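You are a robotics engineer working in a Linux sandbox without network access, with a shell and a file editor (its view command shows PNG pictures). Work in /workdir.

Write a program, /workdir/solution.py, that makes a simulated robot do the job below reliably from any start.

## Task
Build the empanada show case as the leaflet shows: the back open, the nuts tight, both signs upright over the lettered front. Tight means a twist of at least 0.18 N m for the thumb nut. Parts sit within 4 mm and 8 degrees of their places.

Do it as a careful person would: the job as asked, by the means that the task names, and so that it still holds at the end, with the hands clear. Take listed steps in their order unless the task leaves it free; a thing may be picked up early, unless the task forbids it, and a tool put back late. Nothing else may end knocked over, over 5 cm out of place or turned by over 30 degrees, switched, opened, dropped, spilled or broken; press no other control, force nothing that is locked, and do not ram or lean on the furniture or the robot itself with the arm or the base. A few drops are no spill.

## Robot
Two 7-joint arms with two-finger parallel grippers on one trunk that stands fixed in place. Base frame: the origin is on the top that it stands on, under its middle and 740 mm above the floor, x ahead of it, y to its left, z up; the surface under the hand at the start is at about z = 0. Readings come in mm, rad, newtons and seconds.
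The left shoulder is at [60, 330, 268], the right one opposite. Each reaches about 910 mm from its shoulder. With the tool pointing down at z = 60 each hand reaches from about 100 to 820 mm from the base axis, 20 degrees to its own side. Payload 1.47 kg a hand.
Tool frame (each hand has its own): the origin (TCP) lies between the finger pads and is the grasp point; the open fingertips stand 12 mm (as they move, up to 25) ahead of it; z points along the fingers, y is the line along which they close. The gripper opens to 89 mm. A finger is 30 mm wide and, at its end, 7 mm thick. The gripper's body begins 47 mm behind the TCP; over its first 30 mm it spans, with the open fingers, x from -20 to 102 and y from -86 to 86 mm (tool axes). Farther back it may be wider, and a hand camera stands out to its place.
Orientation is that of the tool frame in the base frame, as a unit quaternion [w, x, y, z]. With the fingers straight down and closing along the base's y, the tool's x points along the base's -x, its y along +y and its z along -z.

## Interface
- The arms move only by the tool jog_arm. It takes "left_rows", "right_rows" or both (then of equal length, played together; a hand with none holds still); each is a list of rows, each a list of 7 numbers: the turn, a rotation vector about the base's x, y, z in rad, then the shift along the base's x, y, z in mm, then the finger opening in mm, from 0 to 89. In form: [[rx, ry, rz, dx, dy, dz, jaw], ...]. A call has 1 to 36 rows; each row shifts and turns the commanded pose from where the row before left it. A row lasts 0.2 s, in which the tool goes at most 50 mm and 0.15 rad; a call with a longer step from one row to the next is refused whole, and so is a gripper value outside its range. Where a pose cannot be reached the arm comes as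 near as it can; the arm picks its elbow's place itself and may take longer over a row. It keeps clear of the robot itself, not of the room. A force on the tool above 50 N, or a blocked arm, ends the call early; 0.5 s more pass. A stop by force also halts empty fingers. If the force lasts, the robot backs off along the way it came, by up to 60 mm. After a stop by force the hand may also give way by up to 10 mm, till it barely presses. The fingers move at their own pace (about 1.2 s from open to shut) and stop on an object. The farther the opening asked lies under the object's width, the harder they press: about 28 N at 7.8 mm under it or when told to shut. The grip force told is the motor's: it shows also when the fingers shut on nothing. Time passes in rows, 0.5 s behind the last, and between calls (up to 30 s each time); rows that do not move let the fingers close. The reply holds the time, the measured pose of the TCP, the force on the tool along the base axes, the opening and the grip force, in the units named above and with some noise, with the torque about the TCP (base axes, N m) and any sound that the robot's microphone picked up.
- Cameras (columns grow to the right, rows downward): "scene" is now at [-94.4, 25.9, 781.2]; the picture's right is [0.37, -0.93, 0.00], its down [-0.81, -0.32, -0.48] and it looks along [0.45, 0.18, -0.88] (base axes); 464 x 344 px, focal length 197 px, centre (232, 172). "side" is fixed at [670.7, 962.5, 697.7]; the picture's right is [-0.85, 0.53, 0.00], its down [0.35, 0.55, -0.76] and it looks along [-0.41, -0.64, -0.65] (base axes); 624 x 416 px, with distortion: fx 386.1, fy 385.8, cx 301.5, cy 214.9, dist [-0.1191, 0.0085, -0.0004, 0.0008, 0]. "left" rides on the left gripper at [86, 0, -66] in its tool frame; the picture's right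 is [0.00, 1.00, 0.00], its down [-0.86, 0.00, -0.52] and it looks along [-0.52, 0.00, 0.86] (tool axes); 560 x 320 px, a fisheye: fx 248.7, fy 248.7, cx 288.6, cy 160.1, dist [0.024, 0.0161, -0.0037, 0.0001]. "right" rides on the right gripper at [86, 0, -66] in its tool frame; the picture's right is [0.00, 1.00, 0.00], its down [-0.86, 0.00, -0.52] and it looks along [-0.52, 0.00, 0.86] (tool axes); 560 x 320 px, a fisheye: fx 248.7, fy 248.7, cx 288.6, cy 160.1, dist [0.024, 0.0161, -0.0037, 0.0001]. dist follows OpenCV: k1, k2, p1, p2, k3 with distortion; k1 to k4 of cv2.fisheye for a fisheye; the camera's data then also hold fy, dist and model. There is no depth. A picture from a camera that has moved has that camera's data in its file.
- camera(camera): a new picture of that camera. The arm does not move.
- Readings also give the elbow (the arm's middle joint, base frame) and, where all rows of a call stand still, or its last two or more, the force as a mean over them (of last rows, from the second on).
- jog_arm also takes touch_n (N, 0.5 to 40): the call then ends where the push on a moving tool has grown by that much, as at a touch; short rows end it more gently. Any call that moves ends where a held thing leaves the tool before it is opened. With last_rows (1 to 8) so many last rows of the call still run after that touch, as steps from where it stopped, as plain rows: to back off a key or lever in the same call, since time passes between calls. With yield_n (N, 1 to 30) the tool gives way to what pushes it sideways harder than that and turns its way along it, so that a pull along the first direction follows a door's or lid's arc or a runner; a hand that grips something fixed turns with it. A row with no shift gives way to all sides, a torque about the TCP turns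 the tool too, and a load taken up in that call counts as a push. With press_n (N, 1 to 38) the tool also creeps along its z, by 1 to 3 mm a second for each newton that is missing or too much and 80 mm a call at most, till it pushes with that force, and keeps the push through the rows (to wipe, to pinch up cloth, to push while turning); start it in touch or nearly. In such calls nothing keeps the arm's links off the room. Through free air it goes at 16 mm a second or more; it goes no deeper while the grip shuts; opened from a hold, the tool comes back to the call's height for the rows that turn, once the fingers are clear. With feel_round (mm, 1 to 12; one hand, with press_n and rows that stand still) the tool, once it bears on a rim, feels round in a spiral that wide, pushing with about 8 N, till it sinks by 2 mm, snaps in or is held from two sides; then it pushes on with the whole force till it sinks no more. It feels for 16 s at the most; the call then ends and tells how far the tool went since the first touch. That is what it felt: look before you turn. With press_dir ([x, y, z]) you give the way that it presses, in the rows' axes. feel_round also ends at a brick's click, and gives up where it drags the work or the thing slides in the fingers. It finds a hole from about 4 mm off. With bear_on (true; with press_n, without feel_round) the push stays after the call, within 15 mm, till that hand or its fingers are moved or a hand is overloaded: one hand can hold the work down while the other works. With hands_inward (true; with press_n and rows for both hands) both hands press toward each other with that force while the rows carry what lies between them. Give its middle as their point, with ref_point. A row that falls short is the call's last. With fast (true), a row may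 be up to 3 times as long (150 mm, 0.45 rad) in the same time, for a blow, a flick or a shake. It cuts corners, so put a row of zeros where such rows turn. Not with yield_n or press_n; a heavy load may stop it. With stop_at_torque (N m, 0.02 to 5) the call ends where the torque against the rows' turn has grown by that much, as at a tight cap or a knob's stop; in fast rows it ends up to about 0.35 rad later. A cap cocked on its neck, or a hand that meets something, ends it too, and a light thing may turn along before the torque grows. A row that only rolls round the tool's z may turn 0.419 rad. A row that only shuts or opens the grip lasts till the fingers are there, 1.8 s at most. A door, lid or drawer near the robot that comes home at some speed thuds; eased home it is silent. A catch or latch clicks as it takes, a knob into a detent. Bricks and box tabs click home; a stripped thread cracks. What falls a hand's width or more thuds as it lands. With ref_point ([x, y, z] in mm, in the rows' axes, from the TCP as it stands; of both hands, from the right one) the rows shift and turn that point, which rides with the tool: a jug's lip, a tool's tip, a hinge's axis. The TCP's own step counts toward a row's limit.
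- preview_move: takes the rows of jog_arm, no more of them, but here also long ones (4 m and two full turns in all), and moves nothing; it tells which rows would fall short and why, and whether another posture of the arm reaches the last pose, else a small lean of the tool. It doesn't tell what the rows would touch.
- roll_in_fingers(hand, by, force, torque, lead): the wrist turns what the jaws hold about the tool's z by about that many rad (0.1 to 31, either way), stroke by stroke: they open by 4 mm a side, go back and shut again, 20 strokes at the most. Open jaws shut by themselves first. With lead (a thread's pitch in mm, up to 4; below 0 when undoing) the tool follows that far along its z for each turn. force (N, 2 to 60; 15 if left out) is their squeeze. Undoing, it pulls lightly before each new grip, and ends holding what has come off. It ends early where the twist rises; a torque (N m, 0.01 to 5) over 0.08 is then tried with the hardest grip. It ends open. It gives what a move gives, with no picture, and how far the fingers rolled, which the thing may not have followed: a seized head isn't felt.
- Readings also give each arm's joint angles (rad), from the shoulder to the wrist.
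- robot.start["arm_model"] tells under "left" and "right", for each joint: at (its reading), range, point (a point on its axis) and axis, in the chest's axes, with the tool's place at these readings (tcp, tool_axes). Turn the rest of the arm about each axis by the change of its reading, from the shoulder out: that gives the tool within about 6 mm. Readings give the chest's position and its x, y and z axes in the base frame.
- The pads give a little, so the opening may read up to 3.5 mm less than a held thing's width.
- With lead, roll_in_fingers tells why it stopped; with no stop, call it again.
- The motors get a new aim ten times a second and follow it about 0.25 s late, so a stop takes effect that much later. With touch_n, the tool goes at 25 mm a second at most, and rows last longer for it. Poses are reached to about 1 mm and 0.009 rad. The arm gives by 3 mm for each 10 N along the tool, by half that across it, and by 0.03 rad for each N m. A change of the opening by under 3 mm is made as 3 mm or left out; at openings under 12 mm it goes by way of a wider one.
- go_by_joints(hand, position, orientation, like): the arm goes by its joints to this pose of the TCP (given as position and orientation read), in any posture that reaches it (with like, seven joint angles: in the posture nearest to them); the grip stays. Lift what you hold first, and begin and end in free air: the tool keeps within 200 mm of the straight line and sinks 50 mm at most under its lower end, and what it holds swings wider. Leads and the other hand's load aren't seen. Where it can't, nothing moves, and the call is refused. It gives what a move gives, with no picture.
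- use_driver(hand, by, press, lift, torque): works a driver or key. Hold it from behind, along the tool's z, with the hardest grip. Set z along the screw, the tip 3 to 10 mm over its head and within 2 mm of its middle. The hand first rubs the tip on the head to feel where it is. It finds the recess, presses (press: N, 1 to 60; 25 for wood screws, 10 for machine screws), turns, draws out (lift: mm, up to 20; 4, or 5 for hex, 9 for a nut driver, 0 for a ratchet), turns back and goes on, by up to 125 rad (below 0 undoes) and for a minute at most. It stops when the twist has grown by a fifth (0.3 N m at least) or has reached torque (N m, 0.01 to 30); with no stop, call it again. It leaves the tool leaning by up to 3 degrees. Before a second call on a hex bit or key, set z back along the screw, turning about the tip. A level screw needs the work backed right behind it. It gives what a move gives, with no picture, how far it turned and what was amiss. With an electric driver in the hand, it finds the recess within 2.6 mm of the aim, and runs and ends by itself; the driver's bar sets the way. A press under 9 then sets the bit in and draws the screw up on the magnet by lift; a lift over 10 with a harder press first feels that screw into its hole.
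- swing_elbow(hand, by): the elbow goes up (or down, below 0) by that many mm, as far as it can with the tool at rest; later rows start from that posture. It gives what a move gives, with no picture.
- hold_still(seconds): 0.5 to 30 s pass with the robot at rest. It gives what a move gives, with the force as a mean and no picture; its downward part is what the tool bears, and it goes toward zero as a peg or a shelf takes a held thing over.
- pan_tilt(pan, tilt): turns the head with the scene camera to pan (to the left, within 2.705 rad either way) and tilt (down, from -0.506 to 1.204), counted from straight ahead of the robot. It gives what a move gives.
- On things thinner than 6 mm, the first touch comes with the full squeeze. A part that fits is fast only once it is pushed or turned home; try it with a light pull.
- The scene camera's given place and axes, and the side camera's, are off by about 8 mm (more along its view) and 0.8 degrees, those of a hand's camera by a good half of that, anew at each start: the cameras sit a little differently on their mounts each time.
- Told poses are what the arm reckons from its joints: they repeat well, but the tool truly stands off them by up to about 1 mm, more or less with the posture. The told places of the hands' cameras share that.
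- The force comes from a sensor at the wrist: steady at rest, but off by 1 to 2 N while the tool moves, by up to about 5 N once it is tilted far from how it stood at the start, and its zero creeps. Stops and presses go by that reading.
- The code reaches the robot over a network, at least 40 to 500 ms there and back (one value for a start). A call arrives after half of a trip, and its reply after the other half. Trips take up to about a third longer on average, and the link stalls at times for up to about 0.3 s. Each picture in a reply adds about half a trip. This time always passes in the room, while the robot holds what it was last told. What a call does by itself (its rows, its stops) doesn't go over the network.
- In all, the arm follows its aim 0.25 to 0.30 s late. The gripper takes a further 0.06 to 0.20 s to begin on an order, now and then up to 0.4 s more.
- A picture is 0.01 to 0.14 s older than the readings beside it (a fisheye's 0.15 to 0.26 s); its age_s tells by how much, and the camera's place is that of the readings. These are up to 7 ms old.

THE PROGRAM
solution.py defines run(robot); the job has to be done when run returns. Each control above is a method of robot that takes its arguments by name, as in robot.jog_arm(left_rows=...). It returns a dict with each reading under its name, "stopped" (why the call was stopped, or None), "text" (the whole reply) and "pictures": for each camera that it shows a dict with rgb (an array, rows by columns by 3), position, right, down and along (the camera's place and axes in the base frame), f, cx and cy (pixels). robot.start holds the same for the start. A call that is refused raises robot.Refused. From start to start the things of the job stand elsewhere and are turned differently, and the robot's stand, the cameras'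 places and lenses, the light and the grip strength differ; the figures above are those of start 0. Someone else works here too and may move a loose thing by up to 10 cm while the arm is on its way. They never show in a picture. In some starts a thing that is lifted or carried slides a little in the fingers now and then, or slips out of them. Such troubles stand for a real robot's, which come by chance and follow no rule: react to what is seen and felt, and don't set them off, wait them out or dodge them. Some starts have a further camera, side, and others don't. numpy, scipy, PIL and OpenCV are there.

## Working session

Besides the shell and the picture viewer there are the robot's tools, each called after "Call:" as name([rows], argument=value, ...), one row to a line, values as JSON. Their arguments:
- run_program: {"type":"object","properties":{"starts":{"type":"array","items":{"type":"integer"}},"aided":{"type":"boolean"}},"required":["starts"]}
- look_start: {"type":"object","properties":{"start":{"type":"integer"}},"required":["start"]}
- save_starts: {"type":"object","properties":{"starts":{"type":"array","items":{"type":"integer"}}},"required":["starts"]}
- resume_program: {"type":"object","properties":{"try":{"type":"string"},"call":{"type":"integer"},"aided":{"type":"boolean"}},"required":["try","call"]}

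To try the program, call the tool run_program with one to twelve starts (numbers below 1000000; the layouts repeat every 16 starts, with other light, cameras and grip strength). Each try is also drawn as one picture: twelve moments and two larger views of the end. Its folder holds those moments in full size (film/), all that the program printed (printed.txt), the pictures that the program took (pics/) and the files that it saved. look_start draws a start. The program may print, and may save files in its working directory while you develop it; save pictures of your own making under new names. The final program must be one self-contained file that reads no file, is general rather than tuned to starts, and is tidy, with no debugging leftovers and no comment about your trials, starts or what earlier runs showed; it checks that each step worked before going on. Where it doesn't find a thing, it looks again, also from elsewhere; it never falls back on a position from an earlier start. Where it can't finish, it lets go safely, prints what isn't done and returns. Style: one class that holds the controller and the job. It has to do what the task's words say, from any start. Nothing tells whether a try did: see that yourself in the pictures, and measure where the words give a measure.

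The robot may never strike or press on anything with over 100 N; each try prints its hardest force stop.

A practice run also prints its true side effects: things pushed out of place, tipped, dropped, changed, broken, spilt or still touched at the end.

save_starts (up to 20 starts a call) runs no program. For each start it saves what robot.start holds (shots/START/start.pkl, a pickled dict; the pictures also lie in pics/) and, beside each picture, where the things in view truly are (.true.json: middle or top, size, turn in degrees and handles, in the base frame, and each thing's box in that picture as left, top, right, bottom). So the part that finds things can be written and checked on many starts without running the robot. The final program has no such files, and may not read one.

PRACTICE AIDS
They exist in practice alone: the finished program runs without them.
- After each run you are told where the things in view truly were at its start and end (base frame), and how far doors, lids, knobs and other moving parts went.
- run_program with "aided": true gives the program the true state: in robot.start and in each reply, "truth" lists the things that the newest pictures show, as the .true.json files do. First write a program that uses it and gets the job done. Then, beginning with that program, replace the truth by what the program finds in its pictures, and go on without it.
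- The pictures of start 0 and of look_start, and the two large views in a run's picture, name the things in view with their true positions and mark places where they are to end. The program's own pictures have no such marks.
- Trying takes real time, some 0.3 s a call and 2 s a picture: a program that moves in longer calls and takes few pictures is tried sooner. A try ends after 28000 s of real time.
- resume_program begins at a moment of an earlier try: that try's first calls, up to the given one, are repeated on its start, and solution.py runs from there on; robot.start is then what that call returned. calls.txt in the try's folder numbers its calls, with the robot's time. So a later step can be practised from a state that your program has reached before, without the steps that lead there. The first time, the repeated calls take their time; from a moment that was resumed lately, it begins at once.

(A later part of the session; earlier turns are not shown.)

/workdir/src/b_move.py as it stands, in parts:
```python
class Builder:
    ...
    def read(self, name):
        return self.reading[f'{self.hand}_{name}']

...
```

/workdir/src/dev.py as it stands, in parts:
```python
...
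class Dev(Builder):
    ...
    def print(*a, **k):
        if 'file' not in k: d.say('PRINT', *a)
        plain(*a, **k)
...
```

```bash
cd /workdir && ./lg runs/040_start157/log.txt | sed -n '255,335p' | grep -v "truth in hand" | cut -c1-170
```

```text
 578.5 12 t5 [218.9 -74.7 112.1] tw-16 e558 w 41.6 F [-0.3 0.3 0. ] T [-0.04,-0.03,-0.01]
 580.3 1 [219. -74.8 112.4] tw-16 e558 w 23.9 F [0. 0.1 0.2] T [-0.05,-0.05,0.0]
 582.2 5 [219.4 -75.1 138.5] tw-17 e561 w 23.9 F [-0.2 0.3 -1.1] T [-0.05,-0.03,-0.01]
 584.4 5 [219.4 -74. 314.7] tw-17 e566 w 23.9 F [-0.3 0.4 -1. ] T [-0.05,-0.04,0.0]
 587.1 8 [291.5 118.7 314.6] case[102.4 -62.1] tw-55 e540 w 23.9 F [-0.3 0.1 -0.8] T [-0.01,-0.05,-0.01]
 587.1 chose [291.5 118.6 132. ] slant 0 twist -56 room 12 berth 170 strain 0
 588.9 fit#117 post v45 q0.52 [291.7 118.6] d [4.9] HELD
 588.9 fit#118 post v45 q0.30 [291.7 118.6] d [12.6] HELD
 588.9 fit#119 post v45 q0.18 [291.7 118.5] d [-0.] HELD
 588.9 fit#120 base v45 q0.77 [368. 210.9] d [0.5 1. 0. ] vs truth [-1. -1.1 -84. ] 0.1 z0 tilt 0/0
 590.8 1 [293.1 117.4 285.2] case[102.9 -61.3] tw-55 e541 w 23.9 F [0.2 0.4 -1.2] T [-0.05,0.02,0.0]
 593.6 9 t3 [292.5 117.9 260.3] case[102.5 -61.9] tw-55 e541 w 23.9 F [-0.2 0.6 -0.9] T [-0.03,-0.06,0.0]
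 599.1 23 t7 [292.7 118.6 145.2] case[101.8 -61.8] tw-55 e555 w 23.9 F [0.5 4.6 -0.3] T [0.02,-0.05,0.0]
 601.2 10 t6 [292.8 118.5 138.6] case[101.9 -61.7] tw-56 e556 w 23.9 F [-0.1 1.5 0.3] T [0.08,0.0,-0.01] stop 6: TOUCH
 602.7 fit#121 post v46 q0.41 [293. 119.1] d [4.3] HELD
 602.7 fit#122 post v46 q0.23 [293. 119.2] d [13.1] HELD
 602.7 fit#123 post v46 q0.17 [293. 119.2] d [-0.2] HELD
 604.5 1 [292.4 118.4 139.4] case[102. -62.1] tw-56 e556 w 23.9 F [1.6 3.5 -2.4] T [-0.06,-0.01,-0.01]
 606.2 7 t6 [292.9 118.2 138.5] case[102.2 -61.6] tw-56 e556 w 23.9 F [-0.5 1. 0.3] T [0.02,0.0,-0.01] stop 4: TOUCH
 607.7 fit#124 post v47 q0.36 [293.9 119.6] d [4.1] HELD
 607.7 fit#125 post v47 q0.18 [293.9 119.7] d [11.9] HELD
 607.7 fit#126 post v47 q0.04 [294.2 119.9] d [-0.9] HELD
 609.6 1 [292.5 118.2 140.3] case[102.2 -62. ] tw-57 e556 w 23.9 F [1.1 2.7 -1.4] T [-0.03,-0.01,-0.01]
 611.5 8 t6 [293.2 118.2 138.3] case[102.1 -61.3] tw-58 e556 w 23.9 F [-0.4 1.3 0.2] T [0.05,0.02,-0.01] stop 4: TOUCH
 613.0 fit#127 post v48 q0.28 [294.4 119.8] d [4.4] HELD
 613.0 fit#128 post v48 q0.13 [294.5 119.9] d [12.3] HELD
 613.0 fit#129 post v48 q0.00 [294.8 120.2] d [-1.5] HELD
 614.8 1 [292.5 118.3 139.4] case[102.1 -62. ] tw-54 e556 w 23.9 F [-0.7 2. -1.8] T [0.09,0.02,-0.01]
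 616.4 7 t6 [293.2 118.2 138.3] case[102.1 -61.3] tw-54 e556 w 23.9 F [0.2 1.6 -0.5] T [-0.07,-0.02,-0.02] stop 4: TOUCH
 617.9 fit#130 post v49 q0.36 [294.6 119.6] d [4.1] HELD
 617.9 fit#131 post v49 q0.08 [294.9 119.7] d [2.5] HELD
 617.9 fit#132 post v49 q0.00 [295.1 119.9] d [-2.4] HELD
 619.7 1 [292.3 118.3 139.7] case[102.2 -62.2] tw-56 e556 w 23.9 F [-0.6 3.2 -1.2] T [-0.07,-0.05,-0.01]
 621.5 7 t6 [292.8 118.1 138.6] case[102.3 -61.7] tw-56 e556 w 23.9 F [-0.7 1.1 0.3] T [-0.02,0.02,-0.02] stop 4: TOUCH
 622.9 fit#133 post v50 q0.38 [294.8 120.2] d [3.9] HELD
 622.9 fit#134 post v50 q0.15 [295.1 120.4] d [1.9] HELD
 622.9 fit#135 post v50 q0.03 [295.1 120.5] d [12.9] HELD
 624.8 1 [292.8 118.5 139.5] case[101.9 -61.7] tw-56 e556 w 23.9 F [0.9 4.2 -1.3] T [0.14,-0.14,-0.01]
 626.3 7 t6 [293. 118.8 138.5] case[101.6 -61.6] tw-56 e556 w 23.9 F [-0.3 1.3 0.2] T [0.1,-0.05,-0.02] stop 3: TOUCH
 627.7 fit#136 post v51 q0.38 [292. 118.6] d [4.] HELD
 627.7 fit#137 post v51 q0.23 [291.8 118.5] d [1.2] HELD
 627.7 fit#138 post v51 q0.11 [291.7 118.5] d [3.] HELD
 627.7 PRINT post: the post would not go home
 630.4 5 [293.7 119. 313.9] case[101.3 -60.9] tw-56 e542 w 23.9 F [-0.3 0.5 -1.2] T [-0.08,-0.04,0.0]
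 632.2 4 [292.7 117.7 314.8] case[102.7 -61.7] tw-56 e542 w 23.9 F [-0.2 0.4 -1.1] T [-0.07,-0.05,-0.01]
 632.2 chose [292.5 118. 130.7] slant 0 twist -56 room 11 berth 171 strain 0
 634.0 fit#139 post v52 q0.40 [292.5 117.9] d [3.7] HELD
 634.0 fit#140 post v52 q0.14 [292.4 117.9] d [8.5] HELD
 634.0 fit#141 post v52 q0.08 [292.4 117.8] d [-0.] HELD
 634.0 fit#142 base v52 q0.68 [368. 211.1] d [-0.2 -0. -0.3] vs truth [-1. -0.9 -84. ] -0.2 z0 tilt 0/0
 635.9 1 [292.3 118.1 284.9] case[102.8 -61.7] tw-56 e541 w 23.9 F [0.1 0.1 -0.8] T [-0.01,0.01,-0.02]
 638.6 9 t3 [292. 117.9 260.4] case[103.1 -61.9] tw-56 e542 w 23.9 F [0.1 0.3 -1.1] T [-0.05,-0.04,-0.01]
 644.2 23 t7 [292.5 118.8 145.8] case[102.1 -61.6] tw-56 e555 w 23.9 F [1.9 2.4 0. ] T [-0.07,-0.02,-0.01]
 646.5 11 t6 [292.6 118.5 138.4] case[102.4 -61.4] tw-56 e556 w 23.9 F [-0.1 1. 0.4] T [-0.04,0.0,-0.01] stop 7: TOUCH
 648.1 fit#143 post v53 q0.43 [292.1 118.8] d [4.2] HELD
 648.1 fit#144 post v53 q0.24 [292.1 118.8] d [9.1] HELD
 648.1 fit#145 post v53 q0.20 [292. 118.8] d [3.9] HELD
 649.9 1 [292.2 118.5 139.2] case[102.4 -61.8] tw-56 e556 w 23.9 F [3. 1.6 -2.6] T [-0.05,0.03,-0.01]
 652.3 7 t6 [292.2 118.3 131.4] case[102.6 -61.8] tw-56 e558 w 23.9 F [0. 0.5 0.5] T [-0.04,0.01,-0.01] stop 7: TOUCH
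 653.9 1 [292.2 118.3 131.3] case[102.6 -61.8] tw-56 e558 w 41.6 F [0. 0.3 0.1] T [-0.05,-0.01,-0.01]
 655.5 3 [291.6 118. 161.3] case[103. -62.4] tw-56 e553 w 41.6 F [0. 0.4 -0.2] T [-0.05,-0.01,-0.01]
 657.2 4 [289.6 116.1 314.9] case[105.2 -64.1] tw-55 e542 w 41.6 F [-0.2 0.4 0.4] T [-0.06,-0.03,-0.01]
 658.6 fit#146 base v54 q0.74 [367.7 212. ] d [-0.9 -0.5 0.4] vs truth [-1.3 0. -84. ] 0.2 z0 tilt 0/0
 658.6 fit#147 post v54 q0.96 [291.5 119.1] d [0.4 -0.9 -0.1] vs truth [-1.5 0.1 0. ] 0.0 z27 tilt 0/0
 658.6 ===== post [102. 62.]
 658.6 take post [225.2 -134.6 8. ] slant 0 ('post rack',30,0)
 663.1 go_b [225.3 -133.7 315. ] tw-14 e558 w 41.6 F [-0.1 0.3 -0.1] T [-0.05,-0.01,-0.02]
 663.1 chose [225.2 -134.6 113. ] slant 0 twist -14 room 32 berth 55 strain 0
 665.0 fit#148 post v55 q1.00 [224.9 -134.8] d [-0.3 -0.2 -0.4] vs truth [-1.1 0.2 0. ] -0.4 z8 tilt 0/0
 668.2 4 [225.2 -135.1 167.6] tw-15 e551 w 41.6 F [-0.1 0.4 0. ] T [-0.06,-0.02,-0.01]
 669.6 fit#149 post v56 q0.90 [224.8 -134.1] d [-0.1 0.7 -0.2] vs truth [-1.2 0.9 0. ] -0.5 z8 tilt 0/0
 671.4 1 [224.5 -134.1 167.4] tw-15 e551 w 41.6 F [-0.1 0.5 -0.1] T [-0.08,-0.02,-0.01]
```

```bash
cd /workdir && ./lg runs/040_start157/log.txt | awk '$1>858 && $1<1110' | grep -v -E "truth in hand|HELD|go_b" | cut -c1-170 | grep -E "t6|t7|PRINT|chose|base v|^ *[0-9.]* 1 .*w 23|stand"
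```

```text
 867.6 25 t7 [320.3 323.7 294.5] case[-104.9 -61.8] tw-96 e505 w 23.9 F [-0.8 0.5 0.4] T [-0.07,-0.01,-0.01] stop 3: TOUCH
 871.6 36 t6 [320.5 323.7 294.5] case[-105. -61.7] tw-96 e505 w 23.9 F [-0.6 0.6 0.3] T [-0.06,-0.03,-0.01] stop 4: TOUCH
 875.2 1 [320.5 323.7 296.3] case[-105. -61.7] tw-96 e503 w 23.9 F [-0.3 0.4 -1.2] T [-0.06,-0.05,-0.01]
 877.0 36 t6 [320.6 323.6 294.6] case[-104.9 -61.5] tw-96 e504 w 23.9 F [-0.6 0.4 0.2] T [-0.05,-0.01,-0.01] stop 4: TOUCH
 880.4 1 [319.9 324.2 296.2] case[-105.4 -62.3] tw-98 e503 w 23.9 F [-0.2 0.4 -0.9] T [-0.06,-0.03,-0.01]
 881.6 1 [320.7 323.6 297. ] case[-104.9 -61.4] tw-99 e503 w 23.9 F [-0.2 0.5 -1.1] T [-0.07,-0.04,-0.02]
 883.4 36 t6 [320.9 323.3 294.7] case[-104.6 -61.2] tw-99 e503 w 23.9 F [-0.5 0.4 0.3] T [-0.06,-0.02,-0.02] stop 4: TOUCH
 887.0 1 [320.2 323.2 296.2] case[-104.4 -61.9] tw-95 e504 w 23.9 F [-0.2 0.3 -1.1] T [-0.03,-0.04,-0.01]
 888.8 36 t6 [321. 323.2 294.7] case[-104.5 -61.1] tw-95 e504 w 23.9 F [-0.5 0.4 0.2] T [-0.04,-0.02,-0.01] stop 4: TOUCH
 892.2 1 [320.8 323.2 296.4] case[-104.5 -61.3] tw-97 e502 w 23.9 F [-0.2 0.5 -1. ] T [-0.06,-0.03,-0.01]
 894.1 36 t6 [320.8 323.2 294.7] case[-104.5 -61.3] tw-97 e502 w 23.9 F [-0.5 0.5 0.3] T [-0.06,0.01,-0.02] stop 4: TOUCH
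 897.6 1 [320.5 322.8 296.1] case[-104.1 -61.5] tw-97 e506 w 23.9 F [-0.1 0.3 -0.9] T [-0.03,-0.03,-0.01]
 899.4 36 t6 [320.4 323.1 294.7] case[-104.4 -61.7] tw-97 e506 w 23.9 F [-0.5 0.5 0.4] T [-0.05,-0.01,-0.01] stop 4: TOUCH
 901.1 PRINT post: the post would not go home
 903.0 1 [320.1 323.1 314.8] case[-104.3 -62. ] tw-97 e508 w 23.9 F [0. 0.3 -0.9] T [-0.04,-0.01,-0.02]
 904.9 chose [319.8 321.2 154.2] slant 0 twist -96 room 18 berth 143 strain 0
 906.7 fit#202 base v77 q0.90 [367.5 210.8] d [0.6 0.1 -0.1] vs truth [-1.5 -1.2 -84. ] 0.2 z0 tilt 0/0
 908.6 1 [320.3 320.5 308.2] case[-102.3 -61.6] tw-96 e507 w 23.9 F [-0.3 0. -1. ] T [0.0,-0.06,-0.01]
 914.7 5 t6 [320. 320.6 294.5] case[-102.3 -61.9] tw-96 e506 w 23.9 F [-0.5 0.2 0.5] T [-0.06,0.0,-0.01] stop 4: TOUCH
 937.4 24 t7 [322.6 320.2 290.6] case[-102.3 -59.3] tw-96 e507 w 23.9 F [-0.7 0.3 0.5] T [-0.06,0.02,-0.02] stop 3: TOUCH
 941.3 36 t6 [322.6 320. 290.6] case[-102.1 -59.3] tw-96 e507 w 23.9 F [-0.5 0.3 0.5] T [-0.03,0.02,-0.02] stop 4: TOUCH
 944.8 1 [322.8 320.1 292.2] case[-102.2 -59.1] tw-96 e506 w 23.9 F [-0.1 0.5 -1.2] T [-0.06,-0.03,-0.01]
 946.5 36 t6 [322.6 320.1 290.5] case[-102.2 -59.3] tw-96 e506 w 23.9 F [-0.6 0.5 0.5] T [-0.04,0.01,-0.01] stop 4: TOUCH
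 950.1 1 [322.4 320.1 292. ] case[-102.2 -59.5] tw-98 e504 w 23.9 F [-0.5 0.3 -1.4] T [-0.03,-0.06,-0.02]
 951.9 36 t6 [322.7 320.3 290.6] case[-102.4 -59.2] tw-98 e505 w 23.9 F [-0.4 0.5 0.3] T [-0.05,0.02,-0.01] stop 4: TOUCH
 955.4 1 [322.4 319.9 292.3] case[-102. -59.4] tw-94 e506 w 23.9 F [-0.1 0.4 -1.2] T [-0.04,-0.02,-0.01]
 957.1 36 t6 [322.6 319.8 290.6] case[-101.9 -59.2] tw-94 e506 w 23.9 F [-0.4 0.5 0.4] T [-0.04,0.04,-0.02] stop 4: TOUCH
 960.6 1 [322.4 320.5 292.7] case[-102.6 -59.5] tw-96 e504 w 23.9 F [-0.1 0.6 -0.9] T [-0.07,-0.02,-0.03]
 962.5 36 t6 [322.4 320. 290.6] case[-102.1 -59.4] tw-96 e504 w 23.9 F [-0.5 0.4 0.4] T [-0.05,0.0,-0.01] stop 4: TOUCH
 966.0 1 [322.5 319.9 292.3] case[-102. -59.3] tw-96 e510 w 23.9 F [-0.3 0.4 -1.1] T [-0.04,-0.06,-0.02]
 967.9 36 t6 [322.7 319.9 290.6] case[-102. -59.1] tw-96 e510 w 23.9 F [-0.6 0.4 0.5] T [-0.04,-0.01,-0.01] stop 4: TOUCH
 969.5 PRINT post: the post would not go home
 971.4 1 [322.4 319.9 315.1] case[-102. -59.4] tw-96 e512 w 23.9 F [-0.1 0.5 -0.9] T [-0.07,-0.03,-0.02]
 971.4 PRINT post: the post would not go in
 971.4 stand post 
 977.2 chose [300.3 -31.7 125.5] slant 0 twist -79 room 67 berth 149 strain 0
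1024.4 fit#230 base v93 q0.74 [367.3 211.5] d [-0.6 -0.2 0. ] vs truth [-1.7 -0.5 -84. ] 0.3 z0 tilt 0/0
1086.0 chose [294.2 -35.5 105. ] slant 0 twist 103 room 44 berth 150 strain 0
1098.8 1 [294. -35.6 104.4] tw103 e556 w 23.9 F [-0.1 0.5 0.4] T [-0.09,-0.04,-0.01]
1106.6 chose [319.7 321.2 132. ] slant 0 twist 84 room 12 berth 121 strain 0
1108.5 fit#257 base v104 q0.78 [367.1 210.8] d [0.8 -0.2 -0.4] vs truth [-1.9 -1.2 -84. ] -0.1 z0 tilt 0/0
```

```bash
cd /workdir && cat > t18.py <<'E'
import glob,re,numpy as np
from collections import Counter
C=Counter()
for d in sorted(glob.glob('runs/035_*')+glob.glob('runs/040_*')+glob.glob('runs/038_*')+glob.glob('runs/037_*')):
    try: L=open(d+'/log.txt').read().split('\n')
    except: continue
    kind=None; seq=None; out=[]
    for l in L:
        if '=====' in l: kind=l.split('=====')[1].strip()
        if kind and kind.startswith('post'):
            if "{'touch_n': 7}" in l: 
                seq=[kind[5:],re.search(r'F (\[.*?\])',l).group(1),[]]; out.append(seq)
            elif "{'touch_n': 6}" in l and seq is not None:
                z=float(re.search(r'\} \[(.*?)\]',l).group(1).split()[2]); seq[2].append(z)
    for k,F,z in out:
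        C[len(z)]+=1
        if len(z)>1: print(d[5:],k,F,z)
print(C)
E
python3 t18.py
```

```text
035_start112 [102.  62.] [-0.5  2.4 -0.6] [138.5, 131.7]
035_start112 [-102.   62.] [-0.8 -0.1 -1.4] [138.2, 131.5]
035_start112 [-102.  -62.] [-1.1 -2.9 -0.6] [223.2, 223.8, 223.5, 223.8, 223.8, 224.1]
035_start112 [-102.  -62.] [ 0.1 -3.8 -2.9] [210.2, 211.6, 212.2, 211.4, 211.1, 204.2]
035_start112 [-102.  -62.] [-1.3 -4.  -1.2] [201.4, 203.0, 204.1, 203.7, 203.7, 203.6]
035_start113 [102. -62.] [ 0.  -0.5 -1.2] [131.6, 261.2]
035_start113 [102.  62.] [-3.6  3.   0.8] [138.8, 138.6, 138.5, 138.5, 132.0, 261.8]
035_start113 [-102.   62.] [-3.8  2.4  1.3] [139.2, 132.2, 262.0]
035_start113 [-102.  -62.] [-0.1  4.2 -2. ] [161.8, 162.8, 163.0, 156.0, 157.0, 157.5]
035_start114 [102. -62.] [-0.9 -0.1 -1.5] [138.3, 131.7]
035_start114 [102.  62.] [-1.3  1.7 -1.4] [138.5, 132.0]
035_start114 [-102.   62.] [-0.1 -2.8 -0.8] [138.8, 132.0]
035_start115 [102. -62.] [-0.2  0.2 -0.9] [137.8, 131.9]
035_start115 [102.  62.] [0.  3.8 0.4] [138.7, 132.1]
035_start116 [102.  62.] [3.7 0.7 0. ] [138.8, 131.9]
035_start118 [102. -62.] [ 0.1  1.1 -0.9] [138.6, 131.8]
035_start118 [102.  62.] [ 0.  -0.8 -1. ] [138.2, 132.1]
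035_start119 [102.  62.] [-0.3  5.5 -0.2] [138.5, 131.6]
035_start120 [102.  62.] [0.5 3.8 0.1] [138.9, 132.0]
035_start121 [102.  62.] [ 1.   2.1 -1.5] [138.5, 131.5]
035_start122 [102.  62.] [-1.1  0.5 -1.1] [138.6, 131.8]
035_start122 [-102.  -62.] [-1.5  0.1 -1.1] [138.5, 131.8]
038_start125 [-102.  -62.] [ 1.8 -3.4 -0.2] [138.7, 138.7, 138.8, 138.7, 131.9]
038_start126 [102.  62.] [ 0.2 -0.1 -0.5] [138.0, 131.9]
038_start127 [102. -62.] [-0.5 -0.4 -0.1] [137.8, 131.5]
038_start127 [102.  62.] [-1.1  2.7  1.5] [138.8, 131.7]
038_start128 [102. -62.] [-3.6  0.   0.4] [131.4, 262.5]
038_start128 [102.  62.] [ 0.2  0.  -0.9] [140.5, 133.6]
038_start128 [-102.   62.] [-1.   2.3 -0.1] [138.6, 131.5]
038_start129 [102.  62.] [0.2 3.7 0.6] [138.3, 138.4, 138.2, 138.2, 131.4]
038_start130 [102.  62.] [ 0.2  3.  -0.3] [138.7, 131.7]
038_start130 [-102.   62.] [-0.1 -0.5 -1.1] [138.3, 132.1]
038_start133 [102.  62.] [0.4 3.4 0. ] [139.0, 132.1]
038_start133 [-102.   62.] [ 0.1 -0.4 -1.4] [141.4, 135.3]
040_start150 [102. -62.] [ 0.1  0.4 -0.7] [152.0, 270.9]
040_start150 [102.  62.] [-0.2  2.6 -0.3] [138.5, 131.5]
040_start151 [102.  62.] [-0.1  4.5  1.2] [138.6, 138.5, 138.4, 138.4, 131.6]
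040_start152 [102. -62.] [-0.5 -0.7 -1.2] [132.1, 270.8]
040_start152 [-102.  -62.] [-0.2 -0.1 -1.1] [139.3, 132.9]
040_start153 [102.  62.] [ 0.1 -0.4 -0.8] [138.6, 131.7]
040_start156 [102.  62.] [ 0.3  2.3 -0.9] [138.5, 131.6]
040_start156 [-102.   62.] [-0.3 -0.4 -0.9] [138.6, 131.7]
040_start157 [102. -62.] [ 0.5  4.6 -0.3] [138.6, 138.5, 138.3, 138.3, 138.6, 138.5]
040_start157 [102. -62.] [1.9 2.4 0. ] [138.4, 131.4]
040_start157 [-102.   62.] [ 0.5  4.  -0.1] [131.8, 298.4]
040_start157 [-102.  -62.] [-0.8  0.5  0.4] [294.5, 294.6, 294.7, 294.7, 294.7, 294.7, 294.5]
040_start157 [-102.  -62.] [-0.7  0.3  0.5] [290.6, 290.5, 290.6, 290.6, 290.6, 290.6]
040_start159 [102. -62.] [ 0.4 -0.4 -1.3] [138.1, 131.1]
040_start159 [-102.   62.] [-0.5 -0.4 -0.8] [138.5, 131.8]
Counter({1: 80, 2: 37, 6: 7, 5: 3, 3: 1, 7: 1})
```

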